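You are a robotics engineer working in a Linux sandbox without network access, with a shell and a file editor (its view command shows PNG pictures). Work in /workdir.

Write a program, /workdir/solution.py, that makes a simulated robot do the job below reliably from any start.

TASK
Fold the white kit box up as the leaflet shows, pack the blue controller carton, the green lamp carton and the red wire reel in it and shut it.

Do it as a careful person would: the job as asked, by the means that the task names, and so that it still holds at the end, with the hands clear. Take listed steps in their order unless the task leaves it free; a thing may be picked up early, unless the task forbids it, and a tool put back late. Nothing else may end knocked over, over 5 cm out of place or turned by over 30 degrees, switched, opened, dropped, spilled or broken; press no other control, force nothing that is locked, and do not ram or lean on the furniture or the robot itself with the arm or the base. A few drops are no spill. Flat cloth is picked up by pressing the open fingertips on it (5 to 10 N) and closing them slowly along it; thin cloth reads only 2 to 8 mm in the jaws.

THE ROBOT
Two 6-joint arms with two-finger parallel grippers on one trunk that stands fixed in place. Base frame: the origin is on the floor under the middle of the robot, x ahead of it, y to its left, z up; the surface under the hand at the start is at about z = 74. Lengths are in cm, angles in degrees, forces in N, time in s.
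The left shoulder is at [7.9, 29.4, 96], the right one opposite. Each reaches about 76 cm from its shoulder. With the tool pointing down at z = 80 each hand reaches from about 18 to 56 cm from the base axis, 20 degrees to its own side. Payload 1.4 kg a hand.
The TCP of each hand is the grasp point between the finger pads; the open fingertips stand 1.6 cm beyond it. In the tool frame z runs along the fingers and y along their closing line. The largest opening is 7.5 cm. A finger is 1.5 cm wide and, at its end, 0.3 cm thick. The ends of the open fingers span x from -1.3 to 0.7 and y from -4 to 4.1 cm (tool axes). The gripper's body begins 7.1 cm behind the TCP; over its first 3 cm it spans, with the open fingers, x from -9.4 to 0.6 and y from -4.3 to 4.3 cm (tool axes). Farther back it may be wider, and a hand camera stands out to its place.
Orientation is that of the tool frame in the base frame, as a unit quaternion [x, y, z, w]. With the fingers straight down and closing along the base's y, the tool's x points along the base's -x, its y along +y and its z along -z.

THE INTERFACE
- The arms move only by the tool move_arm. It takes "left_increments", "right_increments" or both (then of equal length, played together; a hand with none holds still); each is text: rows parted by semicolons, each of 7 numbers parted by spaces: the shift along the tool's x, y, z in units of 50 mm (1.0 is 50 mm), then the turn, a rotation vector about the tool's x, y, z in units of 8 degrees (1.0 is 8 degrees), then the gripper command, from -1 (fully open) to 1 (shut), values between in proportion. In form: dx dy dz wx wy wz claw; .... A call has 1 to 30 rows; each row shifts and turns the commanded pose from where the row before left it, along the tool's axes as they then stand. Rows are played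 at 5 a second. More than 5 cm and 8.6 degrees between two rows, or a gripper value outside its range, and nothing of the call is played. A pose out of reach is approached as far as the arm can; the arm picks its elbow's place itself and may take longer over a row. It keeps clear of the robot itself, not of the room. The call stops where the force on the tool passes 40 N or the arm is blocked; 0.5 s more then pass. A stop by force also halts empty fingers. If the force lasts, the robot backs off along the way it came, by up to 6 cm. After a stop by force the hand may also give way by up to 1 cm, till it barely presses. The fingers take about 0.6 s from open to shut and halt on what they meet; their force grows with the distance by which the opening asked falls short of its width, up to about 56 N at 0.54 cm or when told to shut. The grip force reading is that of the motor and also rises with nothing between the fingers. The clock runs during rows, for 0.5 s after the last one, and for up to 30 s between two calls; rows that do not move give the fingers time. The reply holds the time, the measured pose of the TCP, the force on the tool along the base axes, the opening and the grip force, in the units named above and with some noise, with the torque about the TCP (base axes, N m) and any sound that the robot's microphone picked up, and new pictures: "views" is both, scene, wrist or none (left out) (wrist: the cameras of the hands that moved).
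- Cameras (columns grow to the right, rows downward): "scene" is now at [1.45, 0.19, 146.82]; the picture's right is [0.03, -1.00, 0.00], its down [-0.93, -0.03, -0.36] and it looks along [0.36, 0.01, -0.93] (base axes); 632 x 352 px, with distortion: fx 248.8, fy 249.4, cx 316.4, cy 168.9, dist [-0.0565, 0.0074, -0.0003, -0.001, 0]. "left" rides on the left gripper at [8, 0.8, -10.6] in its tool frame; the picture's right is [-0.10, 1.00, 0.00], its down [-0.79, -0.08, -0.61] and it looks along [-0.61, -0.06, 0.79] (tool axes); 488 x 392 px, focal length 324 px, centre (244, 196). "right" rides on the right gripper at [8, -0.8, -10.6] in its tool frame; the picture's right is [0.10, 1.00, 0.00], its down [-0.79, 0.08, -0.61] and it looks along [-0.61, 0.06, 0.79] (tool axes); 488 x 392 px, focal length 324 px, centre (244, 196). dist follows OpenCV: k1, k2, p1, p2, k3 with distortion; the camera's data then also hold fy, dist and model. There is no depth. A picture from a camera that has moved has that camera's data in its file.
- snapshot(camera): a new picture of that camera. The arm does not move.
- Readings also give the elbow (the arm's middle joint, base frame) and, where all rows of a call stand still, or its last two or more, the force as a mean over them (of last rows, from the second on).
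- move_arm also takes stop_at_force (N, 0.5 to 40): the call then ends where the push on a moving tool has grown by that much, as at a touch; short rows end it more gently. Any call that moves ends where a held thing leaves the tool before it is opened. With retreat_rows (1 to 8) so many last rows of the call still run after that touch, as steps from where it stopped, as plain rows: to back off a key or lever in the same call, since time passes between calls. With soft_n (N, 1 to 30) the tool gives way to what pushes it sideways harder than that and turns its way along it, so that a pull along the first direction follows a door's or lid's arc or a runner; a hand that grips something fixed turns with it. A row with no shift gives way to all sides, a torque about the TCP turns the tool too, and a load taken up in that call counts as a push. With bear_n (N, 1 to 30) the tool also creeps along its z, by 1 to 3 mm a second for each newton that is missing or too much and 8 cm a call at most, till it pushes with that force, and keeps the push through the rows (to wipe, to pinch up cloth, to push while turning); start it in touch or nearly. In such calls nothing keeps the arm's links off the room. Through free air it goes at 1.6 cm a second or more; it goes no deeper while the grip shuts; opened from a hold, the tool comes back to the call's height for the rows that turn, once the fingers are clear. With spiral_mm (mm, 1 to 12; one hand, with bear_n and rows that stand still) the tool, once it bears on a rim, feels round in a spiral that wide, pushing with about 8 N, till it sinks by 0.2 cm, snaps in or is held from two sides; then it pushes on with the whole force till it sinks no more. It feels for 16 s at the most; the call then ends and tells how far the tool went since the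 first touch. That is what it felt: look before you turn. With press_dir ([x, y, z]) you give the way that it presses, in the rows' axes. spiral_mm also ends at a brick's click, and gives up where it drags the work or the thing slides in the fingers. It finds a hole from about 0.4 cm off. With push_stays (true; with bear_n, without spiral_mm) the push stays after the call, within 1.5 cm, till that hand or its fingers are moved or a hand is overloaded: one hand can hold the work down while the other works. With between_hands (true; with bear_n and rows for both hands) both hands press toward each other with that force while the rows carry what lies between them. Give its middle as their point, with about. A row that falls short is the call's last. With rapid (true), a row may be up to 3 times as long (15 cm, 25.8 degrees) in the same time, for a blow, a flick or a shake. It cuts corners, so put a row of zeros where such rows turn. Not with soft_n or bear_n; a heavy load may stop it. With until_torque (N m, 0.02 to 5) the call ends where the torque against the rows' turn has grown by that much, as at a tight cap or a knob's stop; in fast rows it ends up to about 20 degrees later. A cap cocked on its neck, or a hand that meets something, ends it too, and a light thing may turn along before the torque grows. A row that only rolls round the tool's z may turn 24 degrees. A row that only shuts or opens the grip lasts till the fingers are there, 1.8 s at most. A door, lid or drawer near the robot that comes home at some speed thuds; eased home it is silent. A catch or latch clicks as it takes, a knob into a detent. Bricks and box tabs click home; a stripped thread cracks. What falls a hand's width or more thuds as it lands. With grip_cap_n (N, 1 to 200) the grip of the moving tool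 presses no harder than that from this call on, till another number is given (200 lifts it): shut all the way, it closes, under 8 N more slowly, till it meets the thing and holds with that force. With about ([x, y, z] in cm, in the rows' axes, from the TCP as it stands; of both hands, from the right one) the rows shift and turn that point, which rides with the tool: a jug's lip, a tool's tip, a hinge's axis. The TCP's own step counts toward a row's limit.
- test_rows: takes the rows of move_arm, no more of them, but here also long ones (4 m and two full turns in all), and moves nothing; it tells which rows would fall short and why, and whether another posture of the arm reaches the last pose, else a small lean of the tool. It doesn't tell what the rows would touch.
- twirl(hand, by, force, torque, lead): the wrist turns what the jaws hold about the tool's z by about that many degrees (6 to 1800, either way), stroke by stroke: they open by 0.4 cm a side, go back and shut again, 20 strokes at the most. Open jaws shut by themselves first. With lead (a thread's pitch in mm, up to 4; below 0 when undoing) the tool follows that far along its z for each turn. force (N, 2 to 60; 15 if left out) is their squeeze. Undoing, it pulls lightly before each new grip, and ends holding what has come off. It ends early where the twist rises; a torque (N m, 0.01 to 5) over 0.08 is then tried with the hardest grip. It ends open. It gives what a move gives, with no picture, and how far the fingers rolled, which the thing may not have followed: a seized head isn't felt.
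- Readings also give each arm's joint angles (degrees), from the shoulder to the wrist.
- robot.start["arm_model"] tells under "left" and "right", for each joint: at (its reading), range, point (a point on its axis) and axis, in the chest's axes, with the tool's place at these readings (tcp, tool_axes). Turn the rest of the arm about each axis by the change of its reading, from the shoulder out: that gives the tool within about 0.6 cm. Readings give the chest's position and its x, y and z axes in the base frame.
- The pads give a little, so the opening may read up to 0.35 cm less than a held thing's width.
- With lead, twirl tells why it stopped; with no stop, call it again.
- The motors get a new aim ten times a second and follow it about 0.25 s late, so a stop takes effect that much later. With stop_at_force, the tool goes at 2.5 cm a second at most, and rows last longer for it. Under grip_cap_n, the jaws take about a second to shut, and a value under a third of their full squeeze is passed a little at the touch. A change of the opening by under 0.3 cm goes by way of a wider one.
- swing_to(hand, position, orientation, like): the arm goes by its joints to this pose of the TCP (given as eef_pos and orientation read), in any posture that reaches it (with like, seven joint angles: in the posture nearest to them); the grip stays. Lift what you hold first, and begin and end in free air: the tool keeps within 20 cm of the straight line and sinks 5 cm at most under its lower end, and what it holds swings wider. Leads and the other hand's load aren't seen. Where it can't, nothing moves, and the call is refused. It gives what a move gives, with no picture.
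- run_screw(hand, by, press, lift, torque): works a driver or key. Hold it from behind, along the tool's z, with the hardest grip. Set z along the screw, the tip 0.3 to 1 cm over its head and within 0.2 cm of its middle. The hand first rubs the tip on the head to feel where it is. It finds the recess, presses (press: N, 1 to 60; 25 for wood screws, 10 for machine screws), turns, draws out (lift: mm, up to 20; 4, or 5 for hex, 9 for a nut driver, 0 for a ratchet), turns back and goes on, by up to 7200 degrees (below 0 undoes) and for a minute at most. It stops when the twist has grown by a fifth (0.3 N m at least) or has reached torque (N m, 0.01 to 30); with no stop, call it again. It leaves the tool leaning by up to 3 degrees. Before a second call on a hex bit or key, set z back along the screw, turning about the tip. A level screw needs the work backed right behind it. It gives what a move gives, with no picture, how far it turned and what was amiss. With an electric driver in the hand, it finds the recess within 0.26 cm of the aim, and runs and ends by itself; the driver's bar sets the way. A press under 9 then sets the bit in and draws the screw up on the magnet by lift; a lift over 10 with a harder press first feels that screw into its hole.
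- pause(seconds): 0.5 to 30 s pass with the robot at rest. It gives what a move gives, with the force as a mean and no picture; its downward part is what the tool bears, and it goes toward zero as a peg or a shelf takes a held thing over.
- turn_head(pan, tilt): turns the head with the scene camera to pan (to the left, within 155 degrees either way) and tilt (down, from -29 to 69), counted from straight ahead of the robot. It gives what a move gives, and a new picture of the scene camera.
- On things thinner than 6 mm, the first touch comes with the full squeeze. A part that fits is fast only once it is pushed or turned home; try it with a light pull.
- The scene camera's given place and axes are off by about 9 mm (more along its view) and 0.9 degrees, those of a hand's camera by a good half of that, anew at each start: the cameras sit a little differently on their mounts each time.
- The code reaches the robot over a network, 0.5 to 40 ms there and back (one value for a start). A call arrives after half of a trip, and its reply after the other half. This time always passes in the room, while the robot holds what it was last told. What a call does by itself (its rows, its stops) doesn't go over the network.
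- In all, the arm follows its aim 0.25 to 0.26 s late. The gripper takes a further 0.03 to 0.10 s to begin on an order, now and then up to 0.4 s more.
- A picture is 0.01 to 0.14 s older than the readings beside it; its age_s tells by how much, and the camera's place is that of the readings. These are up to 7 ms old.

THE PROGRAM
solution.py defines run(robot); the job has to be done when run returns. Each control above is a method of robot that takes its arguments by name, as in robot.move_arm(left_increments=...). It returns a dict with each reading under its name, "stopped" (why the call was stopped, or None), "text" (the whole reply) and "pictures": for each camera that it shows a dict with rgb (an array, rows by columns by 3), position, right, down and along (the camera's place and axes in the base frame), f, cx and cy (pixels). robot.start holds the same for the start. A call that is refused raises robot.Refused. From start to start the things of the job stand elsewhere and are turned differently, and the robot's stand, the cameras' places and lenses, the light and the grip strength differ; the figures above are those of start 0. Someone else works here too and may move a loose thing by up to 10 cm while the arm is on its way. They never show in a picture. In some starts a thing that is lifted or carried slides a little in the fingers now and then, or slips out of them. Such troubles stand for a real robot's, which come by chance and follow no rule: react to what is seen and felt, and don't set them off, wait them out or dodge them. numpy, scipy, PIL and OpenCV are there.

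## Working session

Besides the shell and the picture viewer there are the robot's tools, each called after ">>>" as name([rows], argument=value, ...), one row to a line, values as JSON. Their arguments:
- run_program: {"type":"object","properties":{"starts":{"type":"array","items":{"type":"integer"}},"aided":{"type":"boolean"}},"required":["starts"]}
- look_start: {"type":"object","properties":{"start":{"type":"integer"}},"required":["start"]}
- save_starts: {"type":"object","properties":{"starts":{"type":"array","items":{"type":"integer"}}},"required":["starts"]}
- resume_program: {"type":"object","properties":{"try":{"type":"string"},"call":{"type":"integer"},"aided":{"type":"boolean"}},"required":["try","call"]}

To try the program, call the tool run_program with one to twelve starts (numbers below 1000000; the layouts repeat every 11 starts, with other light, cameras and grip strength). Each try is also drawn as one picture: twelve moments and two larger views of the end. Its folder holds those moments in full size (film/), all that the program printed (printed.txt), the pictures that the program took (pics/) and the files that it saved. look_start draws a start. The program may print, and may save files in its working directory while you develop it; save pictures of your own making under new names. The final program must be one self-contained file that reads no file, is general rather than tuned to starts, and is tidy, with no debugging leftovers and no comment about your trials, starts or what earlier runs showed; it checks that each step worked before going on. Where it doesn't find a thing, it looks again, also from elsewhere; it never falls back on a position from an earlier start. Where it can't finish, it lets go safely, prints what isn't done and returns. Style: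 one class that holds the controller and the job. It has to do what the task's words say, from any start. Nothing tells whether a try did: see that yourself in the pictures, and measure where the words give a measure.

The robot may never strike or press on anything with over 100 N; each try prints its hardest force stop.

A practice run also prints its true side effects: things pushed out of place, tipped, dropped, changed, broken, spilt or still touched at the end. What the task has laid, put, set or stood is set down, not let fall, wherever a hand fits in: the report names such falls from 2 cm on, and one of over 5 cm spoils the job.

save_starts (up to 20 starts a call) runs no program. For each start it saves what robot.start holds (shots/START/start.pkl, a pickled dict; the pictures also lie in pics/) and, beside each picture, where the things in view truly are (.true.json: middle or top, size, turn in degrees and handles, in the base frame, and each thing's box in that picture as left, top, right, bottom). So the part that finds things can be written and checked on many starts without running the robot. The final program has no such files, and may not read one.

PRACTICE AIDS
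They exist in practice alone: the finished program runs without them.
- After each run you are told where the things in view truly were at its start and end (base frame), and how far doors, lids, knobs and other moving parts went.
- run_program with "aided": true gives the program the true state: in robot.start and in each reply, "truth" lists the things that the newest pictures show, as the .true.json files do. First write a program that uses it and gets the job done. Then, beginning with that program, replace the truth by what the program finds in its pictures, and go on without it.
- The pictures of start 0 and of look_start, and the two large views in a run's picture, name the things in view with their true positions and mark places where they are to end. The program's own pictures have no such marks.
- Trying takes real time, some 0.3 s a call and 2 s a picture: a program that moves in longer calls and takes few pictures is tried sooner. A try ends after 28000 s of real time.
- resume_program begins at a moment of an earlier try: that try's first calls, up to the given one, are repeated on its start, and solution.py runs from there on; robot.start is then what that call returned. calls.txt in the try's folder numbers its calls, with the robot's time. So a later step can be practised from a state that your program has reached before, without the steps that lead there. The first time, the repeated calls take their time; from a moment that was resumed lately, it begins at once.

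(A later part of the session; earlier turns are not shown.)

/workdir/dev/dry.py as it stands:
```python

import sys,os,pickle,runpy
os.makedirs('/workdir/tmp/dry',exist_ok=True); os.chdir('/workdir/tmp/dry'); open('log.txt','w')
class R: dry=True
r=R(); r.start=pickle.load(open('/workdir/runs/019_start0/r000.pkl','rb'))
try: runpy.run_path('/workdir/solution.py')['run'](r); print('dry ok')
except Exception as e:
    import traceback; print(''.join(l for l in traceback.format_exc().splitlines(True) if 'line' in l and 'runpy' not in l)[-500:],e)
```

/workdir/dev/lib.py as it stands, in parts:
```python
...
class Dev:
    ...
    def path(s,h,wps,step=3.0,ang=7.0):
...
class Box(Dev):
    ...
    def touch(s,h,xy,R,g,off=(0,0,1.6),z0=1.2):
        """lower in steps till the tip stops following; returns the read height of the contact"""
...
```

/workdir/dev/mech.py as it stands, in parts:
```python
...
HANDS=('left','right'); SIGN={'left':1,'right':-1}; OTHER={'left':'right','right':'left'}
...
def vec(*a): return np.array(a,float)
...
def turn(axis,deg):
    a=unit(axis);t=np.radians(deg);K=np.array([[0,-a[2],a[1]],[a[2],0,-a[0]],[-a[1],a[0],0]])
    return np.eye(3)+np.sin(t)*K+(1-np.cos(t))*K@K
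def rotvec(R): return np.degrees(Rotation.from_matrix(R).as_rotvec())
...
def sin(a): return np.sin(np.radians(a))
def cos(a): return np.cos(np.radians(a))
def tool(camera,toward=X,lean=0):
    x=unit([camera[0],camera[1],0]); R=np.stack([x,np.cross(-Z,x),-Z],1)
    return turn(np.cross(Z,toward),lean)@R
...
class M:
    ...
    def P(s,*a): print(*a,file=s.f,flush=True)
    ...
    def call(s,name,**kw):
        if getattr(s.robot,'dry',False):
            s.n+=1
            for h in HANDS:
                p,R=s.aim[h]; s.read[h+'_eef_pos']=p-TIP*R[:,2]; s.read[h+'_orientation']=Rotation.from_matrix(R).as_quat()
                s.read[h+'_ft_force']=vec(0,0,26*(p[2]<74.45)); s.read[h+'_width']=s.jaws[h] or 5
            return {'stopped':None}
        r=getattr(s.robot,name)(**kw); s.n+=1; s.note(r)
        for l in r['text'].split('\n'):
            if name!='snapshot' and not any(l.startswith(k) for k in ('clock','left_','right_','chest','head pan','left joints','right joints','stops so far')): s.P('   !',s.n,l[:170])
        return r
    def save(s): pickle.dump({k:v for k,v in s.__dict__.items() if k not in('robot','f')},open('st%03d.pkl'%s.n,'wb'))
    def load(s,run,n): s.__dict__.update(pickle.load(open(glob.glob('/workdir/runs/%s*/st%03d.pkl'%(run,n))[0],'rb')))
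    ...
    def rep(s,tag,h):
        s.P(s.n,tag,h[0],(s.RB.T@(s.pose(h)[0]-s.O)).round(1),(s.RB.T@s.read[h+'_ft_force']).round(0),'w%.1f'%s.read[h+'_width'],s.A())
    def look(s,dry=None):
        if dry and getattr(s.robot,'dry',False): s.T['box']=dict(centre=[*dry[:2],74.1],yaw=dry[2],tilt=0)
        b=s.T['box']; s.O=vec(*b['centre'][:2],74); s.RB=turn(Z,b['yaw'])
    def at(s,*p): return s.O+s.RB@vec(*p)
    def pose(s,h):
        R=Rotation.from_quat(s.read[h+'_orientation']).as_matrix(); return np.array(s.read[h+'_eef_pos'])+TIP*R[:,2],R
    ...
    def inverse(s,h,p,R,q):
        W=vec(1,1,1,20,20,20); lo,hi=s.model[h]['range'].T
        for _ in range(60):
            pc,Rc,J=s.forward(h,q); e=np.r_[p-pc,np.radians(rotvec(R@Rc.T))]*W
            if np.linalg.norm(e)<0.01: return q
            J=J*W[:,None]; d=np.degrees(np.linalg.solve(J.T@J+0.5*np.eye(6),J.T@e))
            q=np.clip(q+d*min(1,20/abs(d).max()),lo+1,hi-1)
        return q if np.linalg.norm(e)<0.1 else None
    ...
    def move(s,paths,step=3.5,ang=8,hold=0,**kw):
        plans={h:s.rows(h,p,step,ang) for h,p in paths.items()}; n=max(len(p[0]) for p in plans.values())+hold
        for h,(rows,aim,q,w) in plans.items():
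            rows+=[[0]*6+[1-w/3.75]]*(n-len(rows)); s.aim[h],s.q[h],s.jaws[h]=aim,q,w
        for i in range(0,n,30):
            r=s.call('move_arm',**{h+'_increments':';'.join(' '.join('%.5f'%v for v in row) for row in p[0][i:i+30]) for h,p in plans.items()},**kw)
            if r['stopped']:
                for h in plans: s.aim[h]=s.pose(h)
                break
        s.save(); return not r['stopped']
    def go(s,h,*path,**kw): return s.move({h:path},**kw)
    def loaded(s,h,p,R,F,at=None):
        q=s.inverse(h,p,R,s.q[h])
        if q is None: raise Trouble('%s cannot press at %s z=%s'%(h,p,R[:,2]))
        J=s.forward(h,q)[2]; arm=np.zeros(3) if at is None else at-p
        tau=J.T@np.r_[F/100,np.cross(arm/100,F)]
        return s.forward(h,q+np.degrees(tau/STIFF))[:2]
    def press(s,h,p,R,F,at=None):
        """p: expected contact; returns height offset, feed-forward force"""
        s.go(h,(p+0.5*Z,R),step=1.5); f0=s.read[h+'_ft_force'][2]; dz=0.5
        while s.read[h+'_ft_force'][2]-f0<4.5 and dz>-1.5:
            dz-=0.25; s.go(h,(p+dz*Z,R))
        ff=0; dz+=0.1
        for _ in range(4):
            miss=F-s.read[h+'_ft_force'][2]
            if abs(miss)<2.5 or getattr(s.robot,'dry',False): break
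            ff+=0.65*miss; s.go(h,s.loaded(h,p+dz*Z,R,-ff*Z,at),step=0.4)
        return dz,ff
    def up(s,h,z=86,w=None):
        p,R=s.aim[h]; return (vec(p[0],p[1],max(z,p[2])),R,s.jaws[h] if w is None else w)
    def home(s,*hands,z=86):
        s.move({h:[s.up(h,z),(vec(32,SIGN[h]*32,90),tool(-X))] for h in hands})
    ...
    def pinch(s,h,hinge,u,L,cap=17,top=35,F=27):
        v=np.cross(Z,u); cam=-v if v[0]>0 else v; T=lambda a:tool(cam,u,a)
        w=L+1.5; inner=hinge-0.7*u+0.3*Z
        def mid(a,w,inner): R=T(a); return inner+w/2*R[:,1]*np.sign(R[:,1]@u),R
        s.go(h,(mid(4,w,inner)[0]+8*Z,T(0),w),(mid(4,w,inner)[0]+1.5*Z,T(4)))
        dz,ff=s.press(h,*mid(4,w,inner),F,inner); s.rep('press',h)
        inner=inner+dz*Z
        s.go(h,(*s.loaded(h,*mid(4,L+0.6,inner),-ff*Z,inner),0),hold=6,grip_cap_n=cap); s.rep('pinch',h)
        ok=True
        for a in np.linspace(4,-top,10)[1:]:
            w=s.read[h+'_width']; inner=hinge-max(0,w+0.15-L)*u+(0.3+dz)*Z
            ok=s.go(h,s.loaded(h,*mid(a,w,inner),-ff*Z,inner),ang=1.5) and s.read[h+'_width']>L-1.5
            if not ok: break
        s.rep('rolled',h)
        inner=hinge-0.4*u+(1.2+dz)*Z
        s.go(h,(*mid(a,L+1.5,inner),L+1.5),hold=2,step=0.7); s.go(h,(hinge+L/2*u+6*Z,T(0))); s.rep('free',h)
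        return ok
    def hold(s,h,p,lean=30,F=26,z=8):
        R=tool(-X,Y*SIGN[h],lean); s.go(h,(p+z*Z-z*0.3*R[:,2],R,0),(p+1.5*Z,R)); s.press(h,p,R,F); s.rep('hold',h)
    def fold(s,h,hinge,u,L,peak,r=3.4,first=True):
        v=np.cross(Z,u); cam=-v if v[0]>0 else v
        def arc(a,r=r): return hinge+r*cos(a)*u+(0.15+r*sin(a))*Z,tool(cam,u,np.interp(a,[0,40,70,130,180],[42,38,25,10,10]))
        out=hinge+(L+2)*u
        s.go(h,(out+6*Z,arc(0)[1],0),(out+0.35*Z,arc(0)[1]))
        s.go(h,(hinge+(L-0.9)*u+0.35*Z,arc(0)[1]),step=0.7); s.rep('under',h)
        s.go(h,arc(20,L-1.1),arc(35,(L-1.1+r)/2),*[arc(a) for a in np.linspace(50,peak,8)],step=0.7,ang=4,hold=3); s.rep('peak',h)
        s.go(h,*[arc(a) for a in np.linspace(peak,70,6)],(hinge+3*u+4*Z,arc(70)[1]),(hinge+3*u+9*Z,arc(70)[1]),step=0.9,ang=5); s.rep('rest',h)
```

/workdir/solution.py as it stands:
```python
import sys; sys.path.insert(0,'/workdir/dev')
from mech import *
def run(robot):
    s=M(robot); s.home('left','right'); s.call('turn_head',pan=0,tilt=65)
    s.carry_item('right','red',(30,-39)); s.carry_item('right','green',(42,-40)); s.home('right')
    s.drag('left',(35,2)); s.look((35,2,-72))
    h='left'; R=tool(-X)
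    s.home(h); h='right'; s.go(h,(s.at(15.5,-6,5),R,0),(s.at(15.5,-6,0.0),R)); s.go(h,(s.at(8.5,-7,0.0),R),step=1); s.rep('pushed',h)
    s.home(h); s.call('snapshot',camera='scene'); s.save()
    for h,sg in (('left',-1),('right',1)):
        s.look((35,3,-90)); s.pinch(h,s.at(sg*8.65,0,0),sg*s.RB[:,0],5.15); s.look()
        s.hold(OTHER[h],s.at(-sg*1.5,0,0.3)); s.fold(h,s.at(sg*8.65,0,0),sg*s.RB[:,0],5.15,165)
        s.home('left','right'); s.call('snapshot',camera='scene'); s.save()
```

```bash
cd /workdir; cat $(ls -d runs/* | tail -1)/log.txt
```

```text
20 drag l [ 0.8 -9.1  4.6] [0. 0. 0.] w5.0 box 41.4 5.3 74.1 y-72 t0 
23 pushed r [ 8.5 -7.   0. ] [ 0.  0. 26.] w5.0 box 35.0 2.0 74.1 y-72 t0 
28 press l [-11.3   0.    0.3] [ 0.  0. 26.] w6.7 box 35.0 3.0 74.1 y-90 t0 
29 pinch l [-10.8  -0.    0.4] [ 0.  0. 26.] w5.0 box 35.0 3.0 74.1 y-90 t0 
38 rolled l [-10.7  -0.    2.1] [0. 0. 0.] w5.0 box 35.0 3.0 74.1 y-90 t0 
40 free l [-11.2   0.    6. ] [0. 0. 0.] w6.7 box 35.0 3.0 74.1 y-90 t0 
44 hold r [ 1.5 -0.   0.3] [ 0.  0. 26.] w5.0 box 35.0 3.0 74.1 y-90 t0 
46 under l [-12.9   0.    0.3] [ 0.  0. 26.] w5.0 box 35.0 3.0 74.1 y-90 t0 
47 peak l [-5.4  0.   1. ] [0. 0. 0.] w5.0 box 35.0 3.0 74.1 y-90 t0 
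48 rest l [-11.6   0.    9. ] [0. 0. 0.] w5.0 box 35.0 3.0 74.1 y-90 t0 
53 press r [11.3 -0.   0.3] [ 0.  0. 26.] w6.7 box 35.0 3.0 74.1 y-90 t0 
54 pinch r [10.8 -0.   0.4] [ 0.  0. 26.] w5.0 box 35.0 3.0 74.1 y-90 t0 
63 rolled r [10.7 -0.   2.1] [0. 0. 0.] w5.0 box 35.0 3.0 74.1 y-90 t0 
65 free r [11.2 -0.   6. ] [0. 0. 0.] w6.7 box 35.0 3.0 74.1 y-90 t0 
69 hold l [-1.5  0.   0.3] [ 0.  0. 26.] w5.0 box 35.0 3.0 74.1 y-90 t0 
71 under r [12.9 -0.   0.3] [ 0.  0. 26.] w5.0 box 35.0 3.0 74.1 y-90 t0 
72 peak r [ 5.4 -0.   1. ] [0. 0. 0.] w5.0 box 35.0 3.0 74.1 y-90 t0 
73 rest r [11.6 -0.   9. ] [0. 0. 0.] w5.0 box 35.0 3.0 74.1 y-90 t0 
```

```bash
cd /workdir; sed -i "s/getattr(s.robot,'dry',False)/(getattr(s.robot,'dry',False) is True)/g" dev/mech.py
```

```text
(no output)
```

>>> run_program(starts=[0], aided=true)

```text
start 0: the program ran to its end; ended at 143 s after 84 calls; force stops 2, the hardest at 42 N; side effects: none; picture: runs/021_start0/film.png
truly, at the start (base frame, cm): white kit box middle [41.4, 5.3, 74.1], turned -72.0 degrees; blue controller carton middle [48.2, 29.4, 74.9], turned 101.0 degrees; white kit box inside top [41.6, 5.4, 74.3], turned -72.0 degrees; green lamp carton middle [53.8, -11.6, 74.9], turned 55.0 degrees; red wire reel middle [38.1, -16.1, 74.9], turned -119.0 degrees; white kit box left side middle [38.0, 16.0, 74.1], turned to -0.0 degrees (shut 90.0, open 0.0); white kit box left front ear middle [29.2, 13.2, 74.1], turned to -0.0 degrees (shut 90.0, open 0.0); white kit box left back ear middle [46.8, 18.8, 74.1], turned to 0.0 degrees (shut 90.0, open 0.0); white kit box front wall middle [32.6, 2.5, 74.1], turned to -0.0 degrees (shut 90.0, open 0.0); white kit box wall top middle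 [29.9, 1.7, 74.1], turned to -0.0 degrees (shut 90.0, open 0.0); white kit box back wall middle [50.2, 8.1, 74.1], turned to -0.0 degrees (shut 90.0, open 0.0); white kit box inner wall middle [27.1, 0.8, 74.1], turned to -0.0 degrees (shut 90.0, open 0.0); white kit box left lid wing middle [55.7, 20.4, 74.1], turned to 0.0 degrees (shut 90.0, open 0.0); white kit box lid middle [58.5, 10.7, 74.1], turned to -0.0 degrees (shut 90.0, open 0.0); white kit box right side middle [44.8, -5.4, 74.1], turned to -0.0 degrees (shut 90.0, open 0.0); white kit box right front ear middle [36.0, -8.2, 74.1], turned to -0.0 degrees (shut 90.0, open 0.0)
truly, at the end (base frame, cm): white kit box middle [36.1, -0.2, 74.1], turned -73.0 degrees; blue controller carton middle [48.2, 29.4, 74.9], turned 101.0 degrees; white kit box inside top [36.2, -0.1, 74.3], turned -73.0 degrees; green lamp carton middle [42.0, -39.5, 74.9], turned 55.0 degrees; red wire reel middle [29.9, -38.6, 74.9], turned -119.0 degrees; white kit box right front ear middle [30.2, -12.9, 75.9], turned to 0.2 degrees (shut 90.0, open 0.0); white kit box right side middle [39.1, -10.3, 75.9], turned to 43.0 degrees (shut 90.0, open 0.0); white kit box left back ear middle [41.7, 13.1, 74.9], turned to 0.2 degrees (shut 90.0, open 0.0); white kit box left side middle [32.9, 10.5, 74.9], turned to 16.9 degrees (shut 90.0, open 0.0); white kit box left front ear middle [24.0, 7.8, 74.9], turned to 0.1 degrees (shut 90.0, open 0.0); white kit box left lid wing middle [50.6, 14.7, 74.2], turned to 0.2 degrees (shut 90.0, open 0.0); white kit box right back ear middle [47.9, -7.6, 75.9], turned to 0.7 degrees (shut 90.0, open 0.0); white kit box wall top middle [24.5, -3.6, 74.2], turned to -0.0 degrees (shut 90.0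, open 0.0); white kit box inner wall middle [21.7, -4.4, 74.2], turned to -0.0 degrees (shut 90.0, open 0.0); white kit box front wall middle [27.2, -2.8, 74.2], turned to 0.0 degrees (shut 90.0, open 0.0); white kit box back wall middle [44.9, 2.5, 74.2], turned to 0.0 degrees (shut 90.0, open 0.0)
truly, parts that move: white kit box left side turns from 90 (shut) to 0 (open) degrees: -0 at the start, -0 to 39.5 on the way, 16.9 at the end; white kit box left front ear turns from 90 (shut) to 0 (open) degrees: -0 at the start, -0 to 0.1 on the way, 0.1 at the end; white kit box left back ear turns from 90 (shut) to 0 (open) degrees: 0 at the start, 0 to 0.3 on the way, 0.2 at the end; white kit box front wall turns from 90 (shut) to 0 (open) degrees: -0 at the start, -0 to 0.1 on the way, 0 at the end; white kit box wall top turns from 90 (shut) to 0 (open) degrees: -0 at the start, -0 to -0 on the way, -0 at the end; white kit box back wall turns from 90 (shut) to 0 (open) degrees: -0 at the start, -0.1 to 0.1 on the way, 0 at the end; white kit box inner wall turns from 90 (shut) to 0 (open) degrees: -0 at the start, -0 to -0 on the way, -0 at the end; white kit box left lid wing turns from 90 (shut) to 0 (open) degrees: 0 at the start, 0 to 0.2 on the way, 0.2 at the end
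```

```bash
cd /workdir; cat $(ls -d runs/* | tail -1)/log.txt
```

```text
23 drag l [ 1.9 -7.8  4.3] [-0.  0. -1.] w0.0 box 36.0 1.9 74.2 y-72 t0 
26 pushed r [ 9.  -7.   0.2] [3. 1. 8.] w0.0 box 34.7 4.7 74.2 y-77 t0 
34 press l [-11.6  -0.3  -0. ] [-0.  1. 27.] w6.7 box 34.7 4.7 74.1 y-77 t0 
35 pinch l [-11.2  -0.3  -0. ] [-2.  2. 24.] w5.6 box 34.7 4.8 74.1 y-77 t0 
44 rolled l [-10.9  -0.3   1.7] [ 2.  2. 19.] w4.7 box 34.7 4.8 74.1 y-77 t0 LS=40
46 free l [-11.9  -0.3   6. ] [ 2.  1. -1.] w6.7 box 34.9 4.4 74.2 y-76 t0 LS=13
53 hold r [ 1.6 -0.3  0.1] [ 5.  1. 24.] w0.0 box 34.8 4.6 74.1 y-76 t0 LS=13
   ! 54 stopped in row 8 (left hand): the force on the tool passed its limit at 42 N (the readings are from after the stop); the commanded pose is now the measured one
   ! 55 stopped in row 6 (left hand): the force on the tool passed its limit at 40 N (the readings are from after the stop); the commanded pose is now the measured one
55 under l [-14.4  -0.9   1.2] [ 0. -1.  1.] w2.4 box 34.8 4.6 74.1 y-76 t0 LS=13
   ! 56 stopped in row 25 (left hand): the held thing left the tool; the commanded pose is now the measured one
56 peak l [-6.2 -0.6  1.1] [ 0. -0.  1.] w0.1 box 36.7 -1.3 74.1 y-74 t0 LS=8
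57 rest l [-11.9   0.1   8.8] [ 1.  1. -1.] w0.1 box 36.8 -1.3 74.2 y-74 t0 LS=17
68 press r [9.7 1.1 0.5] [-1.  2. 27.] w6.6 box 36.8 -1.3 74.2 y-74 t0 LS=17
69 pinch r [11.   1.3  0.1] [ 6.  1. 23.] w3.0 box 36.7 -1.2 74.2 y-74 t0 LS=17
70 rolled r [10.1  1.3  0.1] [ 6. -2. 14.] w2.0 box 36.1 -0.1 74.2 y-73 t0 LS=17
72 free r [10.   1.6  6.8] [-1.  0. -1.] w6.6 box 36.1 -0.2 74.2 y-73 t0 LS=17
78 hold l [-2.  -0.3  0.3] [-7.  2. 28.] w0.0 box 36.1 -0.3 74.1 y-73 t0 LS=17
80 under r [12.7  1.3  0.6] [14.  2.  5.] w1.1 box 36.1 -0.3 74.1 y-73 t0 LS=17
81 peak r [3.6 1.3 3.2] [ 0. -1.  1.] w0.0 box 36.1 -0.3 74.1 y-73 t0 LS=17 RS=43
82 rest r [11.3  1.2  9.6] [-0.  1. -2.] w0.0 box 36.1 -0.3 74.1 y-73 t0 LS=17 RS=43
```

```bash
cd /workdir; python3 - <<'E'
import sys; sys.path.insert(0,'dev')
from mech import *
for n in list(range(26,35))+list(range(58,70)):
    try: d=pickle.load(open('runs/021_start0/st%03d.pkl'%n,'rb'))
    except: continue
    s=M.__new__(M); s.__dict__.update(d); h='left' if n<40 else 'right'
    p,R=s.pose(h); print(n,(s.RB.T@(s.aim[h][0]-s.O)).round(1),(s.RB.T@(p-s.O)).round(1),(s.RB.T@rotvec(R@s.aim[h][1].T)).round(1),(s.RB.T@s.read[h+'_ft_force']).round(0),s.read[h+'_width'],(np.array(s.read[h+'_joint angles'])[JOINTS]-s.q[h]).round(1))
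E
python3 dev/sheet.py 'film/0[6-9]*' 2 1
```

```text
26 [-29.9   5.5  16. ] [-29.8   5.6  16.1] [-0.1 -0.4  0.5] [ 0.  1. -1.] 0.0 [-0.2  0.2 -0.4  0.2 -0.4  0.2]
27 [-29.9   5.5  16. ] [-29.8   5.6  16.1] [-0.1 -0.4  0.3] [ 1.  2. -1.] 0.0 [-0.2  0.2 -0.4  0.2 -0.4  0.2]
28 [-29.9   5.5  16. ] [-29.8   5.6  16.1] [-0.1 -0.4  0.3] [ 1.  2. -1.] 0.0 [-0.2  0.2 -0.4  0.2 -0.4  0.2]
29 [-11.3   0.    1.6] [-11.8  -0.5   2. ] [-1.   1.5 -0. ] [1. 0. 1.] 6.66 [ 0.1 -0.5 -0.3  2.6  0.7  0.1]
30 [-11.3   0.    0.6] [-11.4  -0.1   0.8] [-0.2  0.6 -0.1] [1. 0. 2.] 6.66 [ 0.2 -0.2 -0.4  1.1  0.4  0.1]
31 [-11.3   0.    0.3] [-11.4   0.    0.6] [ 0.1  0.5 -0. ] [-0. -0.  1.] 6.66 [ 0.1 -0.3 -0.3  0.9  0.4  0.1]
32 [-11.3   0.    0.1] [-11.4  -0.1   0.4] [ 0.1  0.5 -0. ] [-0. -1.  1.] 6.66 [ 0.2 -0.5 -0.2  0.9  0.4  0.1]
33 [-11.3   0.   -0.2] [-11.3  -0.1   0.2] [-0.1  0.3 -0.1] [-1.  0.  8.] 6.66 [ 0.2 -0.6 -0.   1.   0.2  0.1]
34 [-12.4  -0.   -0.9] [-11.6  -0.3  -0. ] [-1.  -2.3  0.1] [-0.  1. 27.] 6.66 [-0.  -1.2 -0.4  1.1 -2.6  0.2]
58 [ 34.6 -11.6  16. ] [ 34.6 -10.5  13.8] [ 2.1  8.8 -1. ] [ 0.  1. -1.] 0.0 [-4.5  4.8 -0.2 -3.3 -8.9 -3.6]
59 [ 34.6 -11.6  16. ] [ 34.6 -10.5  13.8] [ 2.1  8.8 -1. ] [ 0.  1. -1.] 0.0 [-4.5  4.8 -0.2 -3.3 -8.9 -3.6]
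60 [11.3  0.   1.6] [9.9 0.9 3. ] [1.1 7.  0.3] [-0. -1.  1.] 6.62 [-1.2 -0.9 -1.5  0.6 -6.7 -1.2]
61 [11.3  0.   0.6] [9.6 1.3 1.9] [1.9 7.4 0.3] [ 0. -0.  1.] 6.62 [-1.1 -0.8 -1.4 -0.5 -7.1 -1.1]
62 [11.3  0.   0.3] [9.6 1.3 1.6] [2.1 7.4 0.3] [ 0. -0.  2.] 6.62 [-1.  -0.9 -1.2 -0.8 -7.1 -1. ]
63 [11.3  0.   0.1] [9.6 1.4 1.4] [2.  7.4 0.2] [ 0. -1.  1.] 6.62 [-1.  -0.8 -1.3 -0.7 -7.1 -1. ]
64 [11.3  0.  -0.2] [9.6 1.4 1.1] [2.  7.4 0.2] [ 0. -1.  2.] 6.62 [-1.1 -0.8 -1.4 -0.7 -7.1 -1. ]
65 [11.3  0.  -0.4] [9.6 1.4 0.9] [2.  7.4 0.2] [ 0. -2.  5.] 6.62 [-1.1 -0.9 -1.4 -0.6 -7.1 -1. ]
66 [11.3  0.  -0.7] [9.5 1.4 0.8] [1.9 7.4 0.3] [ 1. -2.  8.] 6.62 [-1.  -1.1 -1.5 -0.2 -7.1 -1. ]
67 [12.1 -0.  -1.7] [9.6 1.3 0.6] [1.3 9.4 0.1] [ 0.  0. 24.] 6.59 [-0.9 -1.8 -2.2  1.4 -9.2 -0.6]
68 [12.2 -0.  -1.9] [9.7 1.1 0.5] [ 0.8  9.5 -0.2] [-1.  2. 27.] 6.59 [-0.9 -1.8 -2.2  1.8 -9.3 -0.4]
69 [11.7 -0.  -1.9] [11.   1.3  0.1] [ 1.5  4.5 -0. ] [ 6.  1. 23.] 3.0 [-1.2 -1.7 -2.2  1.8 -4.3 -1.1]
```

View /workdir/tmp/a.png

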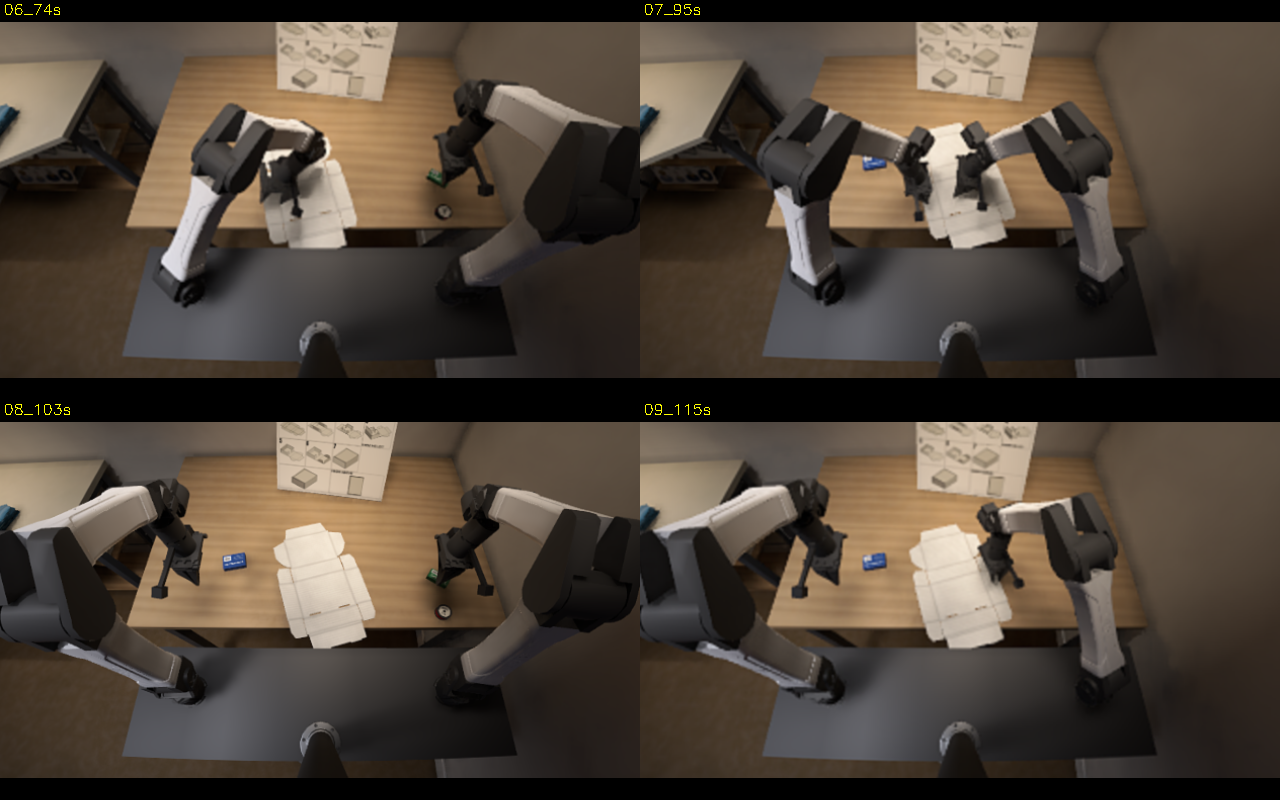

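```bash
cd /workdir
python3 - <<'E'
s=open('dev/mech.py').read()
s=s.replace("for h in plans: s.aim[h]=s.pose(h)","for h in HANDS: s.aim[h]=s.pose(h)")
s=s.replace("""    def loaded(s""","""    def grip(s,h,w,cap=200): return s.go(h,(*s.aim[h],w),hold=1 if w else 4,grip_cap_n=cap)
    def settle(s,h):
        p=s.aim[h]; s.aim[h]=s.pose(h); s.go(h,p,hold=1)
    def loaded(s""")
s=s.replace("s.go(h,(mid(4,w,inner)[0]+8*Z,T(0),w),(mid(4,w,inner)[0]+1.5*Z,T(4)))","s.go(h,(mid(4,w,inner)[0]+8*Z,T(0),w),(mid(4,w,inner)[0]+1.5*Z,T(4)),hold=2); s.settle(h)")
s=s.replace("s.go(h,(p+z*Z-z*0.3*R[:,2],R,0),(p+1.5*Z,R)); s.press","s.go(h,(p+z*Z-z*0.3*R[:,2],R,0),grip_cap_n=200); s.go(h,(p+1.5*Z,R),hold=2); s.settle(h); s.press")
s=s.replace("s.go(h,(out+6*Z,arc(0)[1],0),(out+0.35*Z,arc(0)[1]))","s.go(h,(out+6*Z,arc(0)[1])); s.grip(h,0); s.go(h,(out+1.2*Z,arc(0)[1]),hold=2); s.settle(h); s.go(h,(out+0.35*Z,arc(0)[1]))")
open('dev/mech.py','w').write(s)
E
cat > solution.py <<'E'
import sys; sys.path.insert(0,'/workdir/dev')
from mech import *
def run(robot):
    s=M(robot); s.load('021',53)
    for h,sg in (('left',-1),('right',1)):
        if sg>0:
            s.look(); s.pinch(h,s.at(sg*8.65,0,0),sg*s.RB[:,0],5.15); s.look()
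            s.hold(OTHER[h],s.at(-sg*1.5,0,0.3))
        s.fold(h,s.at(sg*8.65,0,0),sg*s.RB[:,0],5.15,165)
        s.home('left','right'); s.call('snapshot',camera='scene'); s.save()
E
python3 dev/dry.py
```

```text
dry ok
```

>>> resume_program(try="021_start0", call=53, aided=true)

```text
start 0: the program ran to its end; ended at 161 s after 47 calls; force stops 1, the hardest at 40 N; side effects: none; picture: runs/022_start0/film.png
truly, at the start (base frame, cm): white kit box middle [41.4, 5.3, 74.1], turned -72.0 degrees; blue controller carton middle [48.2, 29.4, 74.9], turned 101.0 degrees; white kit box inside top [41.6, 5.4, 74.3], turned -72.0 degrees; green lamp carton middle [53.8, -11.6, 74.9], turned 55.0 degrees; red wire reel middle [38.1, -16.1, 74.9], turned -119.0 degrees; white kit box left side middle [38.0, 16.0, 74.1], turned to -0.0 degrees (shut 90.0, open 0.0); white kit box left front ear middle [29.2, 13.2, 74.1], turned to -0.0 degrees (shut 90.0, open 0.0); white kit box left back ear middle [46.8, 18.8, 74.1], turned to 0.0 degrees (shut 90.0, open 0.0); white kit box front wall middle [32.6, 2.5, 74.1], turned to -0.0 degrees (shut 90.0, open 0.0); white kit box wall top middle [29.9, 1.7, 74.1], turned to -0.0 degrees (shut 90.0, open 0.0); white kit box back wall middle [50.2, 8.1, 74.1], turned to -0.0 degrees (shut 90.0, open 0.0); white kit box inner wall middle [27.1, 0.8, 74.1], turned to -0.0 degrees (shut 90.0, open 0.0); white kit box left lid wing middle [55.7, 20.4, 74.1], turned to 0.0 degrees (shut 90.0, open 0.0); white kit box lid middle [58.5, 10.7, 74.1], turned to -0.0 degrees (shut 90.0, open 0.0); white kit box right side middle [44.8, -5.4, 74.1], turned to -0.0 degrees (shut 90.0, open 0.0); white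 kit box right front ear middle [36.0, -8.2, 74.1], turned to -0.0 degrees (shut 90.0, open 0.0)
truly, at the end (base frame, cm): white kit box middle [36.6, -0.7, 74.2], turned -74.0 degrees; blue controller carton middle [48.2, 29.4, 74.9], turned 101.0 degrees; white kit box inside top [36.7, -0.7, 74.3], turned -74.0 degrees; green lamp carton middle [42.0, -39.5, 74.9], turned 55.0 degrees; red wire reel middle [29.9, -38.6, 74.9], turned -119.0 degrees; white kit box right front ear middle [30.4, -12.4, 76.6], turned to -2.7 degrees (shut 90.0, open 0.0); white kit box left back ear middle [42.3, 12.5, 74.8], turned to 0.2 degrees (shut 90.0, open 0.0); white kit box left side middle [33.4, 9.9, 74.8], turned to 15.6 degrees (shut 90.0, open 0.0); white kit box right side middle [39.2, -9.7, 76.6], turned to 74.9 degrees (shut 90.0, open 0.0); white kit box left front ear middle [24.6, 7.3, 74.8], turned to 0.1 degrees (shut 90.0, open 0.0); white kit box left lid wing middle [51.2, 14.1, 74.2], turned to 0.0 degrees (shut 90.0, open 0.0); white kit box right back ear middle [48.0, -7.2, 76.6], turned to -2.7 degrees (shut 90.0, open 0.0); white kit box wall top middle [24.9, -4.1, 74.2], turned to -0.0 degrees (shut 90.0, open 0.0); white kit box inner wall middle [22.2, -4.9, 74.2], turned to -0.0 degrees (shut 90.0, open 0.0); white kit box front wall middle [27.7, -3.3, 74.2], turned to 0.0 degrees (shut 90.0, open 0.0); white kit box back wall middle [45.4, 1.8, 74.2], turned to 0.0 degrees (shut 90.0, open 0.0)
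truly, parts that move: white kit box left side turns from 90 (shut) to 0 (open) degrees: -0 at the start, -0 to 39.5 on the way, 15.6 at the end; white kit box left front ear turns from 90 (shut) to 0 (open) degrees: -0 at the start, -0 to 0.1 on the way, 0.1 at the end; white kit box left back ear turns from 90 (shut) to 0 (open) degrees: 0 at the start, 0 to 0.3 on the way, 0.2 at the end; white kit box front wall turns from 90 (shut) to 0 (open) degrees: -0 at the start, -0 to 0.1 on the way, 0 at the end; white kit box wall top turns from 90 (shut) to 0 (open) degrees: -0 at the start, -0 to -0 on the way, -0 at the end; white kit box back wall turns from 90 (shut) to 0 (open) degrees: -0 at the start, -0.1 to 0.2 on the way, 0 at the end; white kit box inner wall turns from 90 (shut) to 0 (open) degrees: -0 at the start, -0 to -0 on the way, -0 at the end; white kit box left lid wing turns from 90 (shut) to 0 (open) degrees: 0 at the start, 0 to 0 on the way, 0 at the end
```

```bash
cd /workdir; cat $(ls -d runs/* | tail -1)/log.txt
```

```text
   ! 59 stopped in row 3 (left hand): the force on the tool passed its limit at 40 N (the readings are from after the stop); the commanded pose is now the measured one
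59 under l [-15.   -0.1   0.7] [-0. -1.  0.] w0.0 box 34.8 4.6 74.1 y-76 t0 LS=13
60 peak l [-8.7 -1.6  0.5] [-8. -3.  3.] w0.0 box 36.3 -0.4 74.1 y-72 t0 LS=9
61 rest l [-11.9  -0.1   8.4] [-0.  0. -2.] w0.0 box 36.6 -0.9 74.1 y-73 t0 LS=16
71 press r [11.5 -0.2 -0.2] [-3.  1. 25.] w6.7 box 36.5 -0.9 74.1 y-73 t0 LS=16
72 pinch r [11.4 -0.3 -0.2] [ 1.  2. 24.] w4.8 box 36.7 -1.4 74.2 y-73 t0 LS=16
81 rolled r [10.5 -0.2  1.3] [ 0. -1. 21.] w4.7 box 36.7 -1.4 74.1 y-73 t0 LS=16 RS=38
83 free r [11.6  0.   5.8] [-1.  3. -1.] w6.6 box 36.6 -0.8 74.2 y-74 t0 LS=16 RS=11
90 hold l [-1.7 -0.1  0.3] [-4.  2. 25.] w0.0 box 36.6 -0.9 74.1 y-74 t0 LS=16 RS=11
96 under r [13.1 -0.2 -0. ] [ 2.  2. -1.] w0.0 box 36.6 -0.9 74.1 y-74 t0 LS=16 RS=11
97 peak r [ 6.  -0.1  1.7] [ 5.  1. 14.] w0.0 box 36.6 -0.9 74.1 y-74 t0 LS=16 RS=142 RF=-15 RB=-15
98 rest r [11.7  0.2  8.3] [ 1. -0. -2.] w0.0 box 36.6 -0.9 74.1 y-74 t0 LS=16 RS=75 RF=-3 RB=-3
```

```bash
cd /workdir; python3 - <<'E'
s=open('dev/mech.py').read()
old=s[s.index("    def press(s"):s.index("        ff=0; dz+=0.1")]
new='''    def touch(s,h,p,R,dz=0.6):
        s.go(h,(p+dz*Z,R),step=1.5); f0=s.read[h+'_ft_force'][2]
        while s.read[h+'_ft_force'][2]-f0<4.5 and dz>-1.5:
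            dz-=0.25; s.go(h,(p+dz*Z,R))
        return dz
    def press(s,h,p,R,F,at=None):
        dz=s.touch(h,p,R)
'''
s=s.replace(old,new)
s=s.replace("s.settle(h); s.go(h,(out+0.35*Z,arc(0)[1]))","s.settle(h); dz=s.touch(h,out+0.2*Z,arc(0)[1],0.9); s.P('dz',dz,s.pose(h)[0][2]-74)")
s=s.replace("s.go(h,(hinge+(L-0.9)*u+0.35*Z,arc(0)[1]),step=0.7); s.rep('under',h)","s.go(h,(out+(dz+0.75)*Z,arc(0)[1]),(hinge+(L-0.9)*u+(dz+0.75)*Z,arc(0)[1]),step=0.7); s.rep('under',h); hinge=hinge+(dz+0.4)*Z")
s=s.replace("step=0.7,ang=4,hold=3); s.rep('peak',h)","step=0.7,ang=4); s.rep('peak',h); s.call('pause',seconds=3); s.rep('peak',h)")
s=s.replace("        s.rep('rolled',h)\n","        s.call('pause',seconds=2); s.rep('rolled',h)\n")
s+='''    def ear(s,h,sx,sy,peak=138,r=3.6,deep=2.2):
        hinge=s.at(sx*8.65,sy*6.3,5.1-deep)
        def at(a):
            d=turn(Z,-sx*sy*-1*a)@(s.RB[:,1]*sy); return hinge+r*d,tool(d*s.earcam)
        s.go(h,(at(0)[0]+7*Z,at(0)[1],4)); s.go(h,(at(0)[0]+3.5*Z,at(0)[1]),hold=2); s.settle(h); s.go(h,at(0)); s.grip(h,0,15); s.rep('ear',h)
        s.go(h,*[at(a) for a in np.linspace(0,peak,12)],ang=6); s.call('pause',seconds=2); s.rep('peak',h)
        s.go(h,*[at(a) for a in np.linspace(peak,0.667*(peak-18),5)],ang=6); s.grip(h,2.5); s.go(h,s.up(h,83)); s.rep('rest',h)
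'''
open('dev/mech.py','w').write(s)
E
cat > solution.py <<'E'
import sys; sys.path.insert(0,'/workdir/dev')
from mech import *
def run(robot):
    s=M(robot); s.load('021',53)
    for h,sg in (('left',-1),('right',1)):
        if sg>0:
            s.look(); s.pinch(h,s.at(sg*8.65,0,0),sg*s.RB[:,0],5.15); s.look()
            s.hold(OTHER[h],s.at(-sg*1.5,0,0.3))
        s.fold(h,s.at(sg*8.65,0,0),sg*s.RB[:,0],5.15,170)
        s.home('left','right'); s.call('snapshot',camera='scene'); s.save()
E
python3 dev/dry.py
```

```text
dry ok
```

>>> resume_program(try="021_start0", call=53, aided=true)

```text
start 0: the program ran to its end; ended at 177 s after 60 calls; force stops 0; side effects: none; picture: runs/023_start0/film.png
truly, at the start (base frame, cm): white kit box middle [41.4, 5.3, 74.1], turned -72.0 degrees; blue controller carton middle [48.2, 29.4, 74.9], turned 101.0 degrees; white kit box inside top [41.6, 5.4, 74.3], turned -72.0 degrees; green lamp carton middle [53.8, -11.6, 74.9], turned 55.0 degrees; red wire reel middle [38.1, -16.1, 74.9], turned -119.0 degrees; white kit box left side middle [38.0, 16.0, 74.1], turned to -0.0 degrees (shut 90.0, open 0.0); white kit box left front ear middle [29.2, 13.2, 74.1], turned to -0.0 degrees (shut 90.0, open 0.0); white kit box left back ear middle [46.8, 18.8, 74.1], turned to 0.0 degrees (shut 90.0, open 0.0); white kit box front wall middle [32.6, 2.5, 74.1], turned to -0.0 degrees (shut 90.0, open 0.0); white kit box wall top middle [29.9, 1.7, 74.1], turned to -0.0 degrees (shut 90.0, open 0.0); white kit box back wall middle [50.2, 8.1, 74.1], turned to -0.0 degrees (shut 90.0, open 0.0); white kit box inner wall middle [27.1, 0.8, 74.1], turned to -0.0 degrees (shut 90.0, open 0.0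); white kit box left lid wing middle [55.7, 20.4, 74.1], turned to 0.0 degrees (shut 90.0, open 0.0); white kit box lid middle [58.5, 10.7, 74.1], turned to -0.0 degrees (shut 90.0, open 0.0); white kit box right side middle [44.8, -5.4, 74.1], turned to -0.0 degrees (shut 90.0, open 0.0); white kit box right front ear middle [36.0, -8.2, 74.1], turned to -0.0 degrees (shut 90.0, open 0.0)
truly, at the end (base frame, cm): white kit box middle [34.8, 4.1, 74.1], turned -76.0 degrees; blue controller carton middle [48.2, 29.4, 74.9], turned 101.0 degrees; white kit box inside top [34.9, 4.2, 74.3], turned -76.0 degrees; green lamp carton middle [42.0, -39.5, 74.9], turned 55.0 degrees; red wire reel middle [29.9, -38.6, 74.9], turned -119.0 degrees; white kit box left back ear middle [40.7, 16.3, 76.6], turned to -35.3 degrees (shut 90.0, open 0.0); white kit box left side middle [32.7, 12.6, 76.7], turned to 87.9 degrees (shut 90.0, open 0.0); white kit box left front ear middle [23.8, 12.2, 76.6], turned to -35.2 degrees (shut 90.0, open 0.0); white kit box left lid wing middle [50.0, 18.3, 74.2], turned to 0.0 degrees (shut 90.0, open 0.0); white kit box right front ear middle [28.1, -7.3, 76.6], turned to -10.4 degrees (shut 90.0, open 0.0); white kit box right side middle [36.9, -4.6, 76.7], turned to 82.6 degrees (shut 90.0, open 0.0); white kit box back wall middle [43.7, 6.3, 74.1], turned to 0.0 degrees (shut 90.0, open 0.0); white kit box front wall middle [25.8, 1.9, 74.2], turned to 0.0 degrees (shut 90.0, open 0.0); white kit box right back ear middle [45.9, -2.9, 76.6], turned to -10.3 degrees (shut 90.0, open 0.0); white kit box lid middle [52.2, 8.4, 74.2], turned to 0.0 degrees (shut 90.0, open 0.0); white kit box wall top middle [23.0, 1.2, 74.2], turned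 to -0.0 degrees (shut 90.0, open 0.0)
truly, parts that move: white kit box left side turns from 90 (shut) to 0 (open) degrees: -0 at the start, -0 to 158.5 on the way, 87.9 at the end; white kit box left front ear turns from 90 (shut) to 0 (open) degrees: -0 at the start, -70.4 to 0.1 on the way, -35.2 at the end; white kit box left back ear turns from 90 (shut) to 0 (open) degrees: 0 at the start, -70.3 to 0.2 on the way, -35.3 at the end; white kit box front wall turns from 90 (shut) to 0 (open) degrees: -0 at the start, -0 to 0.1 on the way, 0 at the end; white kit box wall top turns from 90 (shut) to 0 (open) degrees: -0 at the start, -0 to -0 on the way, -0 at the end; white kit box back wall turns from 90 (shut) to 0 (open) degrees: -0 at the start, -0 to 0.2 on the way, 0 at the end; white kit box inner wall turns from 90 (shut) to 0 (open) degrees: -0 at the start, -0 to -0 on the way, -0 at the end; white kit box left lid wing turns from 90 (shut) to 0 (open) degrees: 0 at the start, 0 to 0 on the way, 0 at the end
```

```bash
cd /workdir; cat $(ls -d runs/* | tail -1)/log.txt
```

```text
dz -0.09999999999999998 0.34417835513947637
63 under l [-13.3  -0.3   0.4] [-8.  1.  4.] w0.0 box 34.8 4.6 74.1 y-76 t0 LS=13
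64 peak l [-6.5 -0.7  1.8] [-7.  3. 28.] w0.0 box 34.8 4.6 74.1 y-76 t0 LS=145 LF=-19 LB=-19
65 peak l [-6.1 -0.6  1.4] [-5.  1. 14.] w0.0 box 34.8 4.6 74.1 y-76 t0 LS=158 LF=-70 LB=-70
66 rest l [-11.7   0.3   8.9] [ 1. -1. -2.] w0.0 box 34.8 4.6 74.1 y-76 t0 LS=88 LF=-35 LB=-35
76 press r [11.6 -0.3 -0.2] [-5.  4. 26.] w6.6 box 34.7 4.5 74.1 y-76 t0 LS=88 LB=-35
77 pinch r [11.5 -0.4 -0.3] [ 0.  3. 25.] w4.7 box 34.8 3.8 74.2 y-76 t0 LS=88 LB=-35
87 rolled r [10.7 -0.2  1.3] [-4.  4. 22.] w4.7 box 34.8 3.8 74.1 y-76 t0 LS=88 RS=38 LB=-35
89 free r [11.9 -0.2  5.7] [-1.  3. -1.] w6.7 box 34.8 4.2 74.2 y-76 t0 LS=88 RS=13 LB=-35
97 hold l [-1.6 -0.3  0.3] [-7.  2. 26.] w0.0 box 34.8 4.1 74.1 y-76 t0 LS=88 RS=13 LF=-35 LB=-35
dz -0.35 -0.09458765461702967
108 under r [13.  -0.1  0. ] [7. 3. 2.] w0.0 box 34.8 4.1 74.1 y-76 t0 LS=88 RS=13 LF=-35 LB=-35
109 peak r [ 6.  -0.2  1.8] [ 6.  1. 20.] w0.0 box 34.8 4.1 74.1 y-76 t0 LS=88 RS=141 LF=-35 LB=-35 RF=-10 RB=-10
110 peak r [ 5.8 -0.2  1.6] [ 5.  1. 16.] w0.0 box 34.8 4.1 74.1 y-76 t0 LS=88 RS=146 LF=-35 LB=-35 RF=-27 RB=-27
111 rest r [11.7  0.1  8.5] [-0.  0. -1.] w0.0 box 34.8 4.0 74.1 y-76 t0 LS=88 RS=83 LF=-35 LB=-35 RF=-10 RB=-10
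```

```bash
cd /workdir
python3 - <<'E'
s=open('dev/mech.py').read()
s=s[:s.index("    def ear(s")]
s+='''    def span(s,h,poses):
        q=s.model[h]['at']*0+[0,40,80,45,90,0]; n=0
        for p,R in poses:
            if n==0:
                az=np.degrees(np.arctan2(p[1]-30*SIGN[h],p[0]-6)); q[0]=az; q[5]=(az+180-np.degrees(np.arctan2(R[1,0],R[0,0]))+180)%360-180
                if abs(q[5])>125: return 0
            q=s.inverse(h,p,R,q)
            if q is None or abs(q[5])>112: break
            n+=1
        return n
    def travel(s,h,p,R,w,z=86):
        """over the top, rolling by way of the wrist's middle"""
        p0,R0=s.aim[h]; mid=(p0+p)/2; mid[2]=z; a,b=vec(*p0[:2],max(z,p0[2])),vec(*p[:2],z)
        def roll(p,R): return (np.degrees(np.arctan2(R[1,0],R[0,0])-np.arctan2(p[1]-30*SIGN[h],p[0]-6)))%360
        r=(roll(p0,R0)+roll(p,R))/2+np.degrees(np.arctan2(mid[1]-30*SIGN[h],mid[0]-6))
        s.go(h,(a,R0),(mid,tool((cos(r),sin(r))),w),(b,R),(p,R),hold=2)
    def carry(s,to,yaw):
        O,y0=s.O,np.degrees(np.arctan2(s.RB[1,0],s.RB[0,0])); dy=(yaw-y0+180)%360-180; best=None
        for h in HANDS:
            for sx in (-1,1):
                for y in (0,-3,3,-4.5,4.5):
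                    for c in (-1,1):
                        path=[(O+(vec(*to,74)-O)*k+turn(Z,y0+dy*k)@vec(sx*8.65,y,2.7),tool(turn(Z,y0+dy*k)@Y*c)) for k in np.linspace(0,1,11)]
                        n=s.span(h,[(path[0][0]+8*Z,path[0][1])]+path+[(path[-1][0]+8*Z,path[-1][1])])
                        if best is None or n>best[0]: best=n,h,path,sx,y,c
        n,h,path=best[:3]; s.P('carry',n,h,best[3:]); path=path[:n-1]
        s.travel(h,path[0][0]+4*Z,path[0][1],4,z=84); s.settle(h); s.go(h,path[0]); s.grip(h,0,20)
        s.go(h,*path,step=1.5,ang=5,hold=2); s.grip(h,3); s.go(h,s.up(h,83)); s.rep('carried',h); return h
    def ear(s,h,name,sx,sy,peak=138,r=3.3,deep=2.2):
        hinge=s.at(sx*8.65,sy*6.3,5.1-deep); a0=s.T[name]['now']
        def at(a,c):
            d=turn(Z,sx*sy*a)@(s.RB[:,1]*sy); return hinge+r*d,tool(d*c)
        while True:
            angles=np.linspace(a0,peak,18)
            n,c=max((s.span(h,[at(a,c) for a in angles]),c) for c in (1,-1)); top=angles[n-1]
            p,R=at(a0,c); s.travel(h,p+3.5*Z,R,3.5,z=82); s.settle(h); s.go(h,(p,R)); s.grip(h,0,15); s.rep('ear %d'%c,h)
            s.go(h,*[at(a,c) for a in angles[:n]],ang=10); s.call('pause',seconds=1.5); s.rep('peak %d'%top,h)
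            a0=0.667*(top-18)
            s.go(h,*[at(a,c) for a in np.linspace(top,a0,5)],ang=10); s.grip(h,2.2); s.go(h,s.up(h,82)); s.rep('rest',h)
            if top==peak: break
'''
open('dev/mech.py','w').write(s)
E
cat > solution.py <<'E'
import sys; sys.path.insert(0,'/workdir/dev')
from mech import *
def run(robot):
    s=M(robot); s.load('023',113); s.look()
    h=s.carry((36.5,3),-180); s.home(h); s.call('snapshot',camera='scene'); s.look((36.5,3,-180))
    s.hold('right',s.at(0,15,0.3),F=18)
    s.ear('left','LF',-1,-1); s.ear('left','RF',1,-1)
    s.travel('left',vec(32,32,90),tool(-X),0); s.home('right'); s.call('snapshot',camera='scene'); s.look()
    s.hold('left',s.at(0,-10,0.3),F=18)
    s.ear('right','LB',-1,1); s.ear('right','RB',1,1)
    s.travel('right',vec(32,-32,90),tool(-X),0); s.home('left'); s.call('snapshot',camera='scene'); s.save()
E
python3 dev/dry.py; cut -c1-40 tmp/dry/log.txt | grep -E 'carry|ear|peak'
```

```text
Still running in the background as job /tmp/bash_jobs.1000/ab23f61b643d (pid 2563).
```

```bash
cd /workdir; kill -- -$(cat /tmp/bash_jobs.1000/ab23f61b643d/pid); cut -c1-40 tmp/dry/log.txt | grep -E 'carry|ear|peak' | head -20; rm -rf tmp/dry
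```

```text
carry 13 left (-1, 0, -1)
133 ear -1 l [-10.6  -9.    2.9] [0. 0. 
135 peak -4 l [-8.9 -9.6  2.9] [0. 0. 0.
142 ear -1 l [-9.5 -9.5  2.9] [0. 0. 0.]
144 peak 2 l [-8.5 -9.6  2.9] [0. 0. 0.]
151 ear -1 l [-9.2 -9.5  2.9] [0. 0. 0.]
153 peak -1 l [-8.7 -9.6  2.9] [0. 0. 0.
160 ear -1 l [-9.4 -9.5  2.9] [0. 0. 0.]
162 peak -4 l [-8.9 -9.6  2.9] [0. 0. 0.
169 ear -1 l [-9.5 -9.5  2.9] [0. 0. 0.]
171 peak 3 l [-8.5 -9.6  2.9] [0. 0. 0.]
178 ear -1 l [-9.2 -9.6  2.9] [0. 0. 0.]
180 peak -1 l [-8.7 -9.6  2.9] [0. 0. 0.
187 ear -1 l [-9.4 -9.5  2.9] [0. 0. 0.]
189 peak -3 l [-8.9 -9.6  2.9] [0. 0. 0.
196 ear -1 l [-9.5 -9.5  2.9] [0. 0. 0.]
198 peak 3 l [-8.5 -9.6  2.9] [0. 0. 0.]
205 ear -1 l [-9.2 -9.6  2.9] [0. 0. 0.]
207 peak -1 l [-8.7 -9.6  2.9] [0. 0. 0.
214 ear -1 l [-9.4 -9.5  2.9] [0. 0. 0.]
```

```bash
cd /workdir; python3 - <<'E'
s=open('dev/mech.py').read()
s=s.replace("q[0]=az; q[5]=(az+180-np.degrees(np.arctan2(R[1,0],R[0,0]))+180)%360-180","q[0]=-az; q[5]=(np.degrees(np.arctan2(R[1,0],R[0,0]))-az)%360-180")
s=s.replace("        while True:\n            angles","        for _ in range(3):\n            angles")
open('dev/mech.py','w').write(s)
E
timeout 200 python3 dev/dry.py; cut -c1-40 tmp/dry/log.txt | grep -E 'carry|ear|peak'
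```

```text
dry ok
carry 13 left (-1, 0, -1)
133 ear 1 l [-10.6  -9.    2.9] [0. 0. 0
136 peak 138 l [-6.4 -3.8  2.9] [0. 0. 0
143 ear 1 l [ 9.2 -9.5  2.9] [0. 0. 0.] 
145 peak 59 l [ 5.8 -8.   2.9] [0. 0. 0.
152 ear -1 l [ 7.1 -9.2  2.9] [0. 0. 0.]
154 peak 138 l [ 6.4 -3.8  2.9] [0. 0. 0
170 ear -1 r [-10.6   9.    2.9] [0. 0. 
172 peak -4 r [-8.9  9.6  2.9] [0. 0. 0.
179 ear -1 r [-9.5  9.5  2.9] [0. 0. 0.]
181 peak -6 r [-9.   9.6  2.9] [0. 0. 0.
188 ear -1 r [-9.6  9.5  2.9] [0. 0. 0.]
190 peak -7 r [-9.1  9.6  2.9] [0. 0. 0.
197 ear 1 r [9.2 9.5 2.9] [0. 0. 0.] w5.
199 peak 68 r [5.6 7.5 2.9] [0. 0. 0.] w
206 ear -1 r [6.8 9.1 2.9] [0. 0. 0.] w5
208 peak 138 r [6.4 3.8 2.9] [0. 0. 0.] 
```

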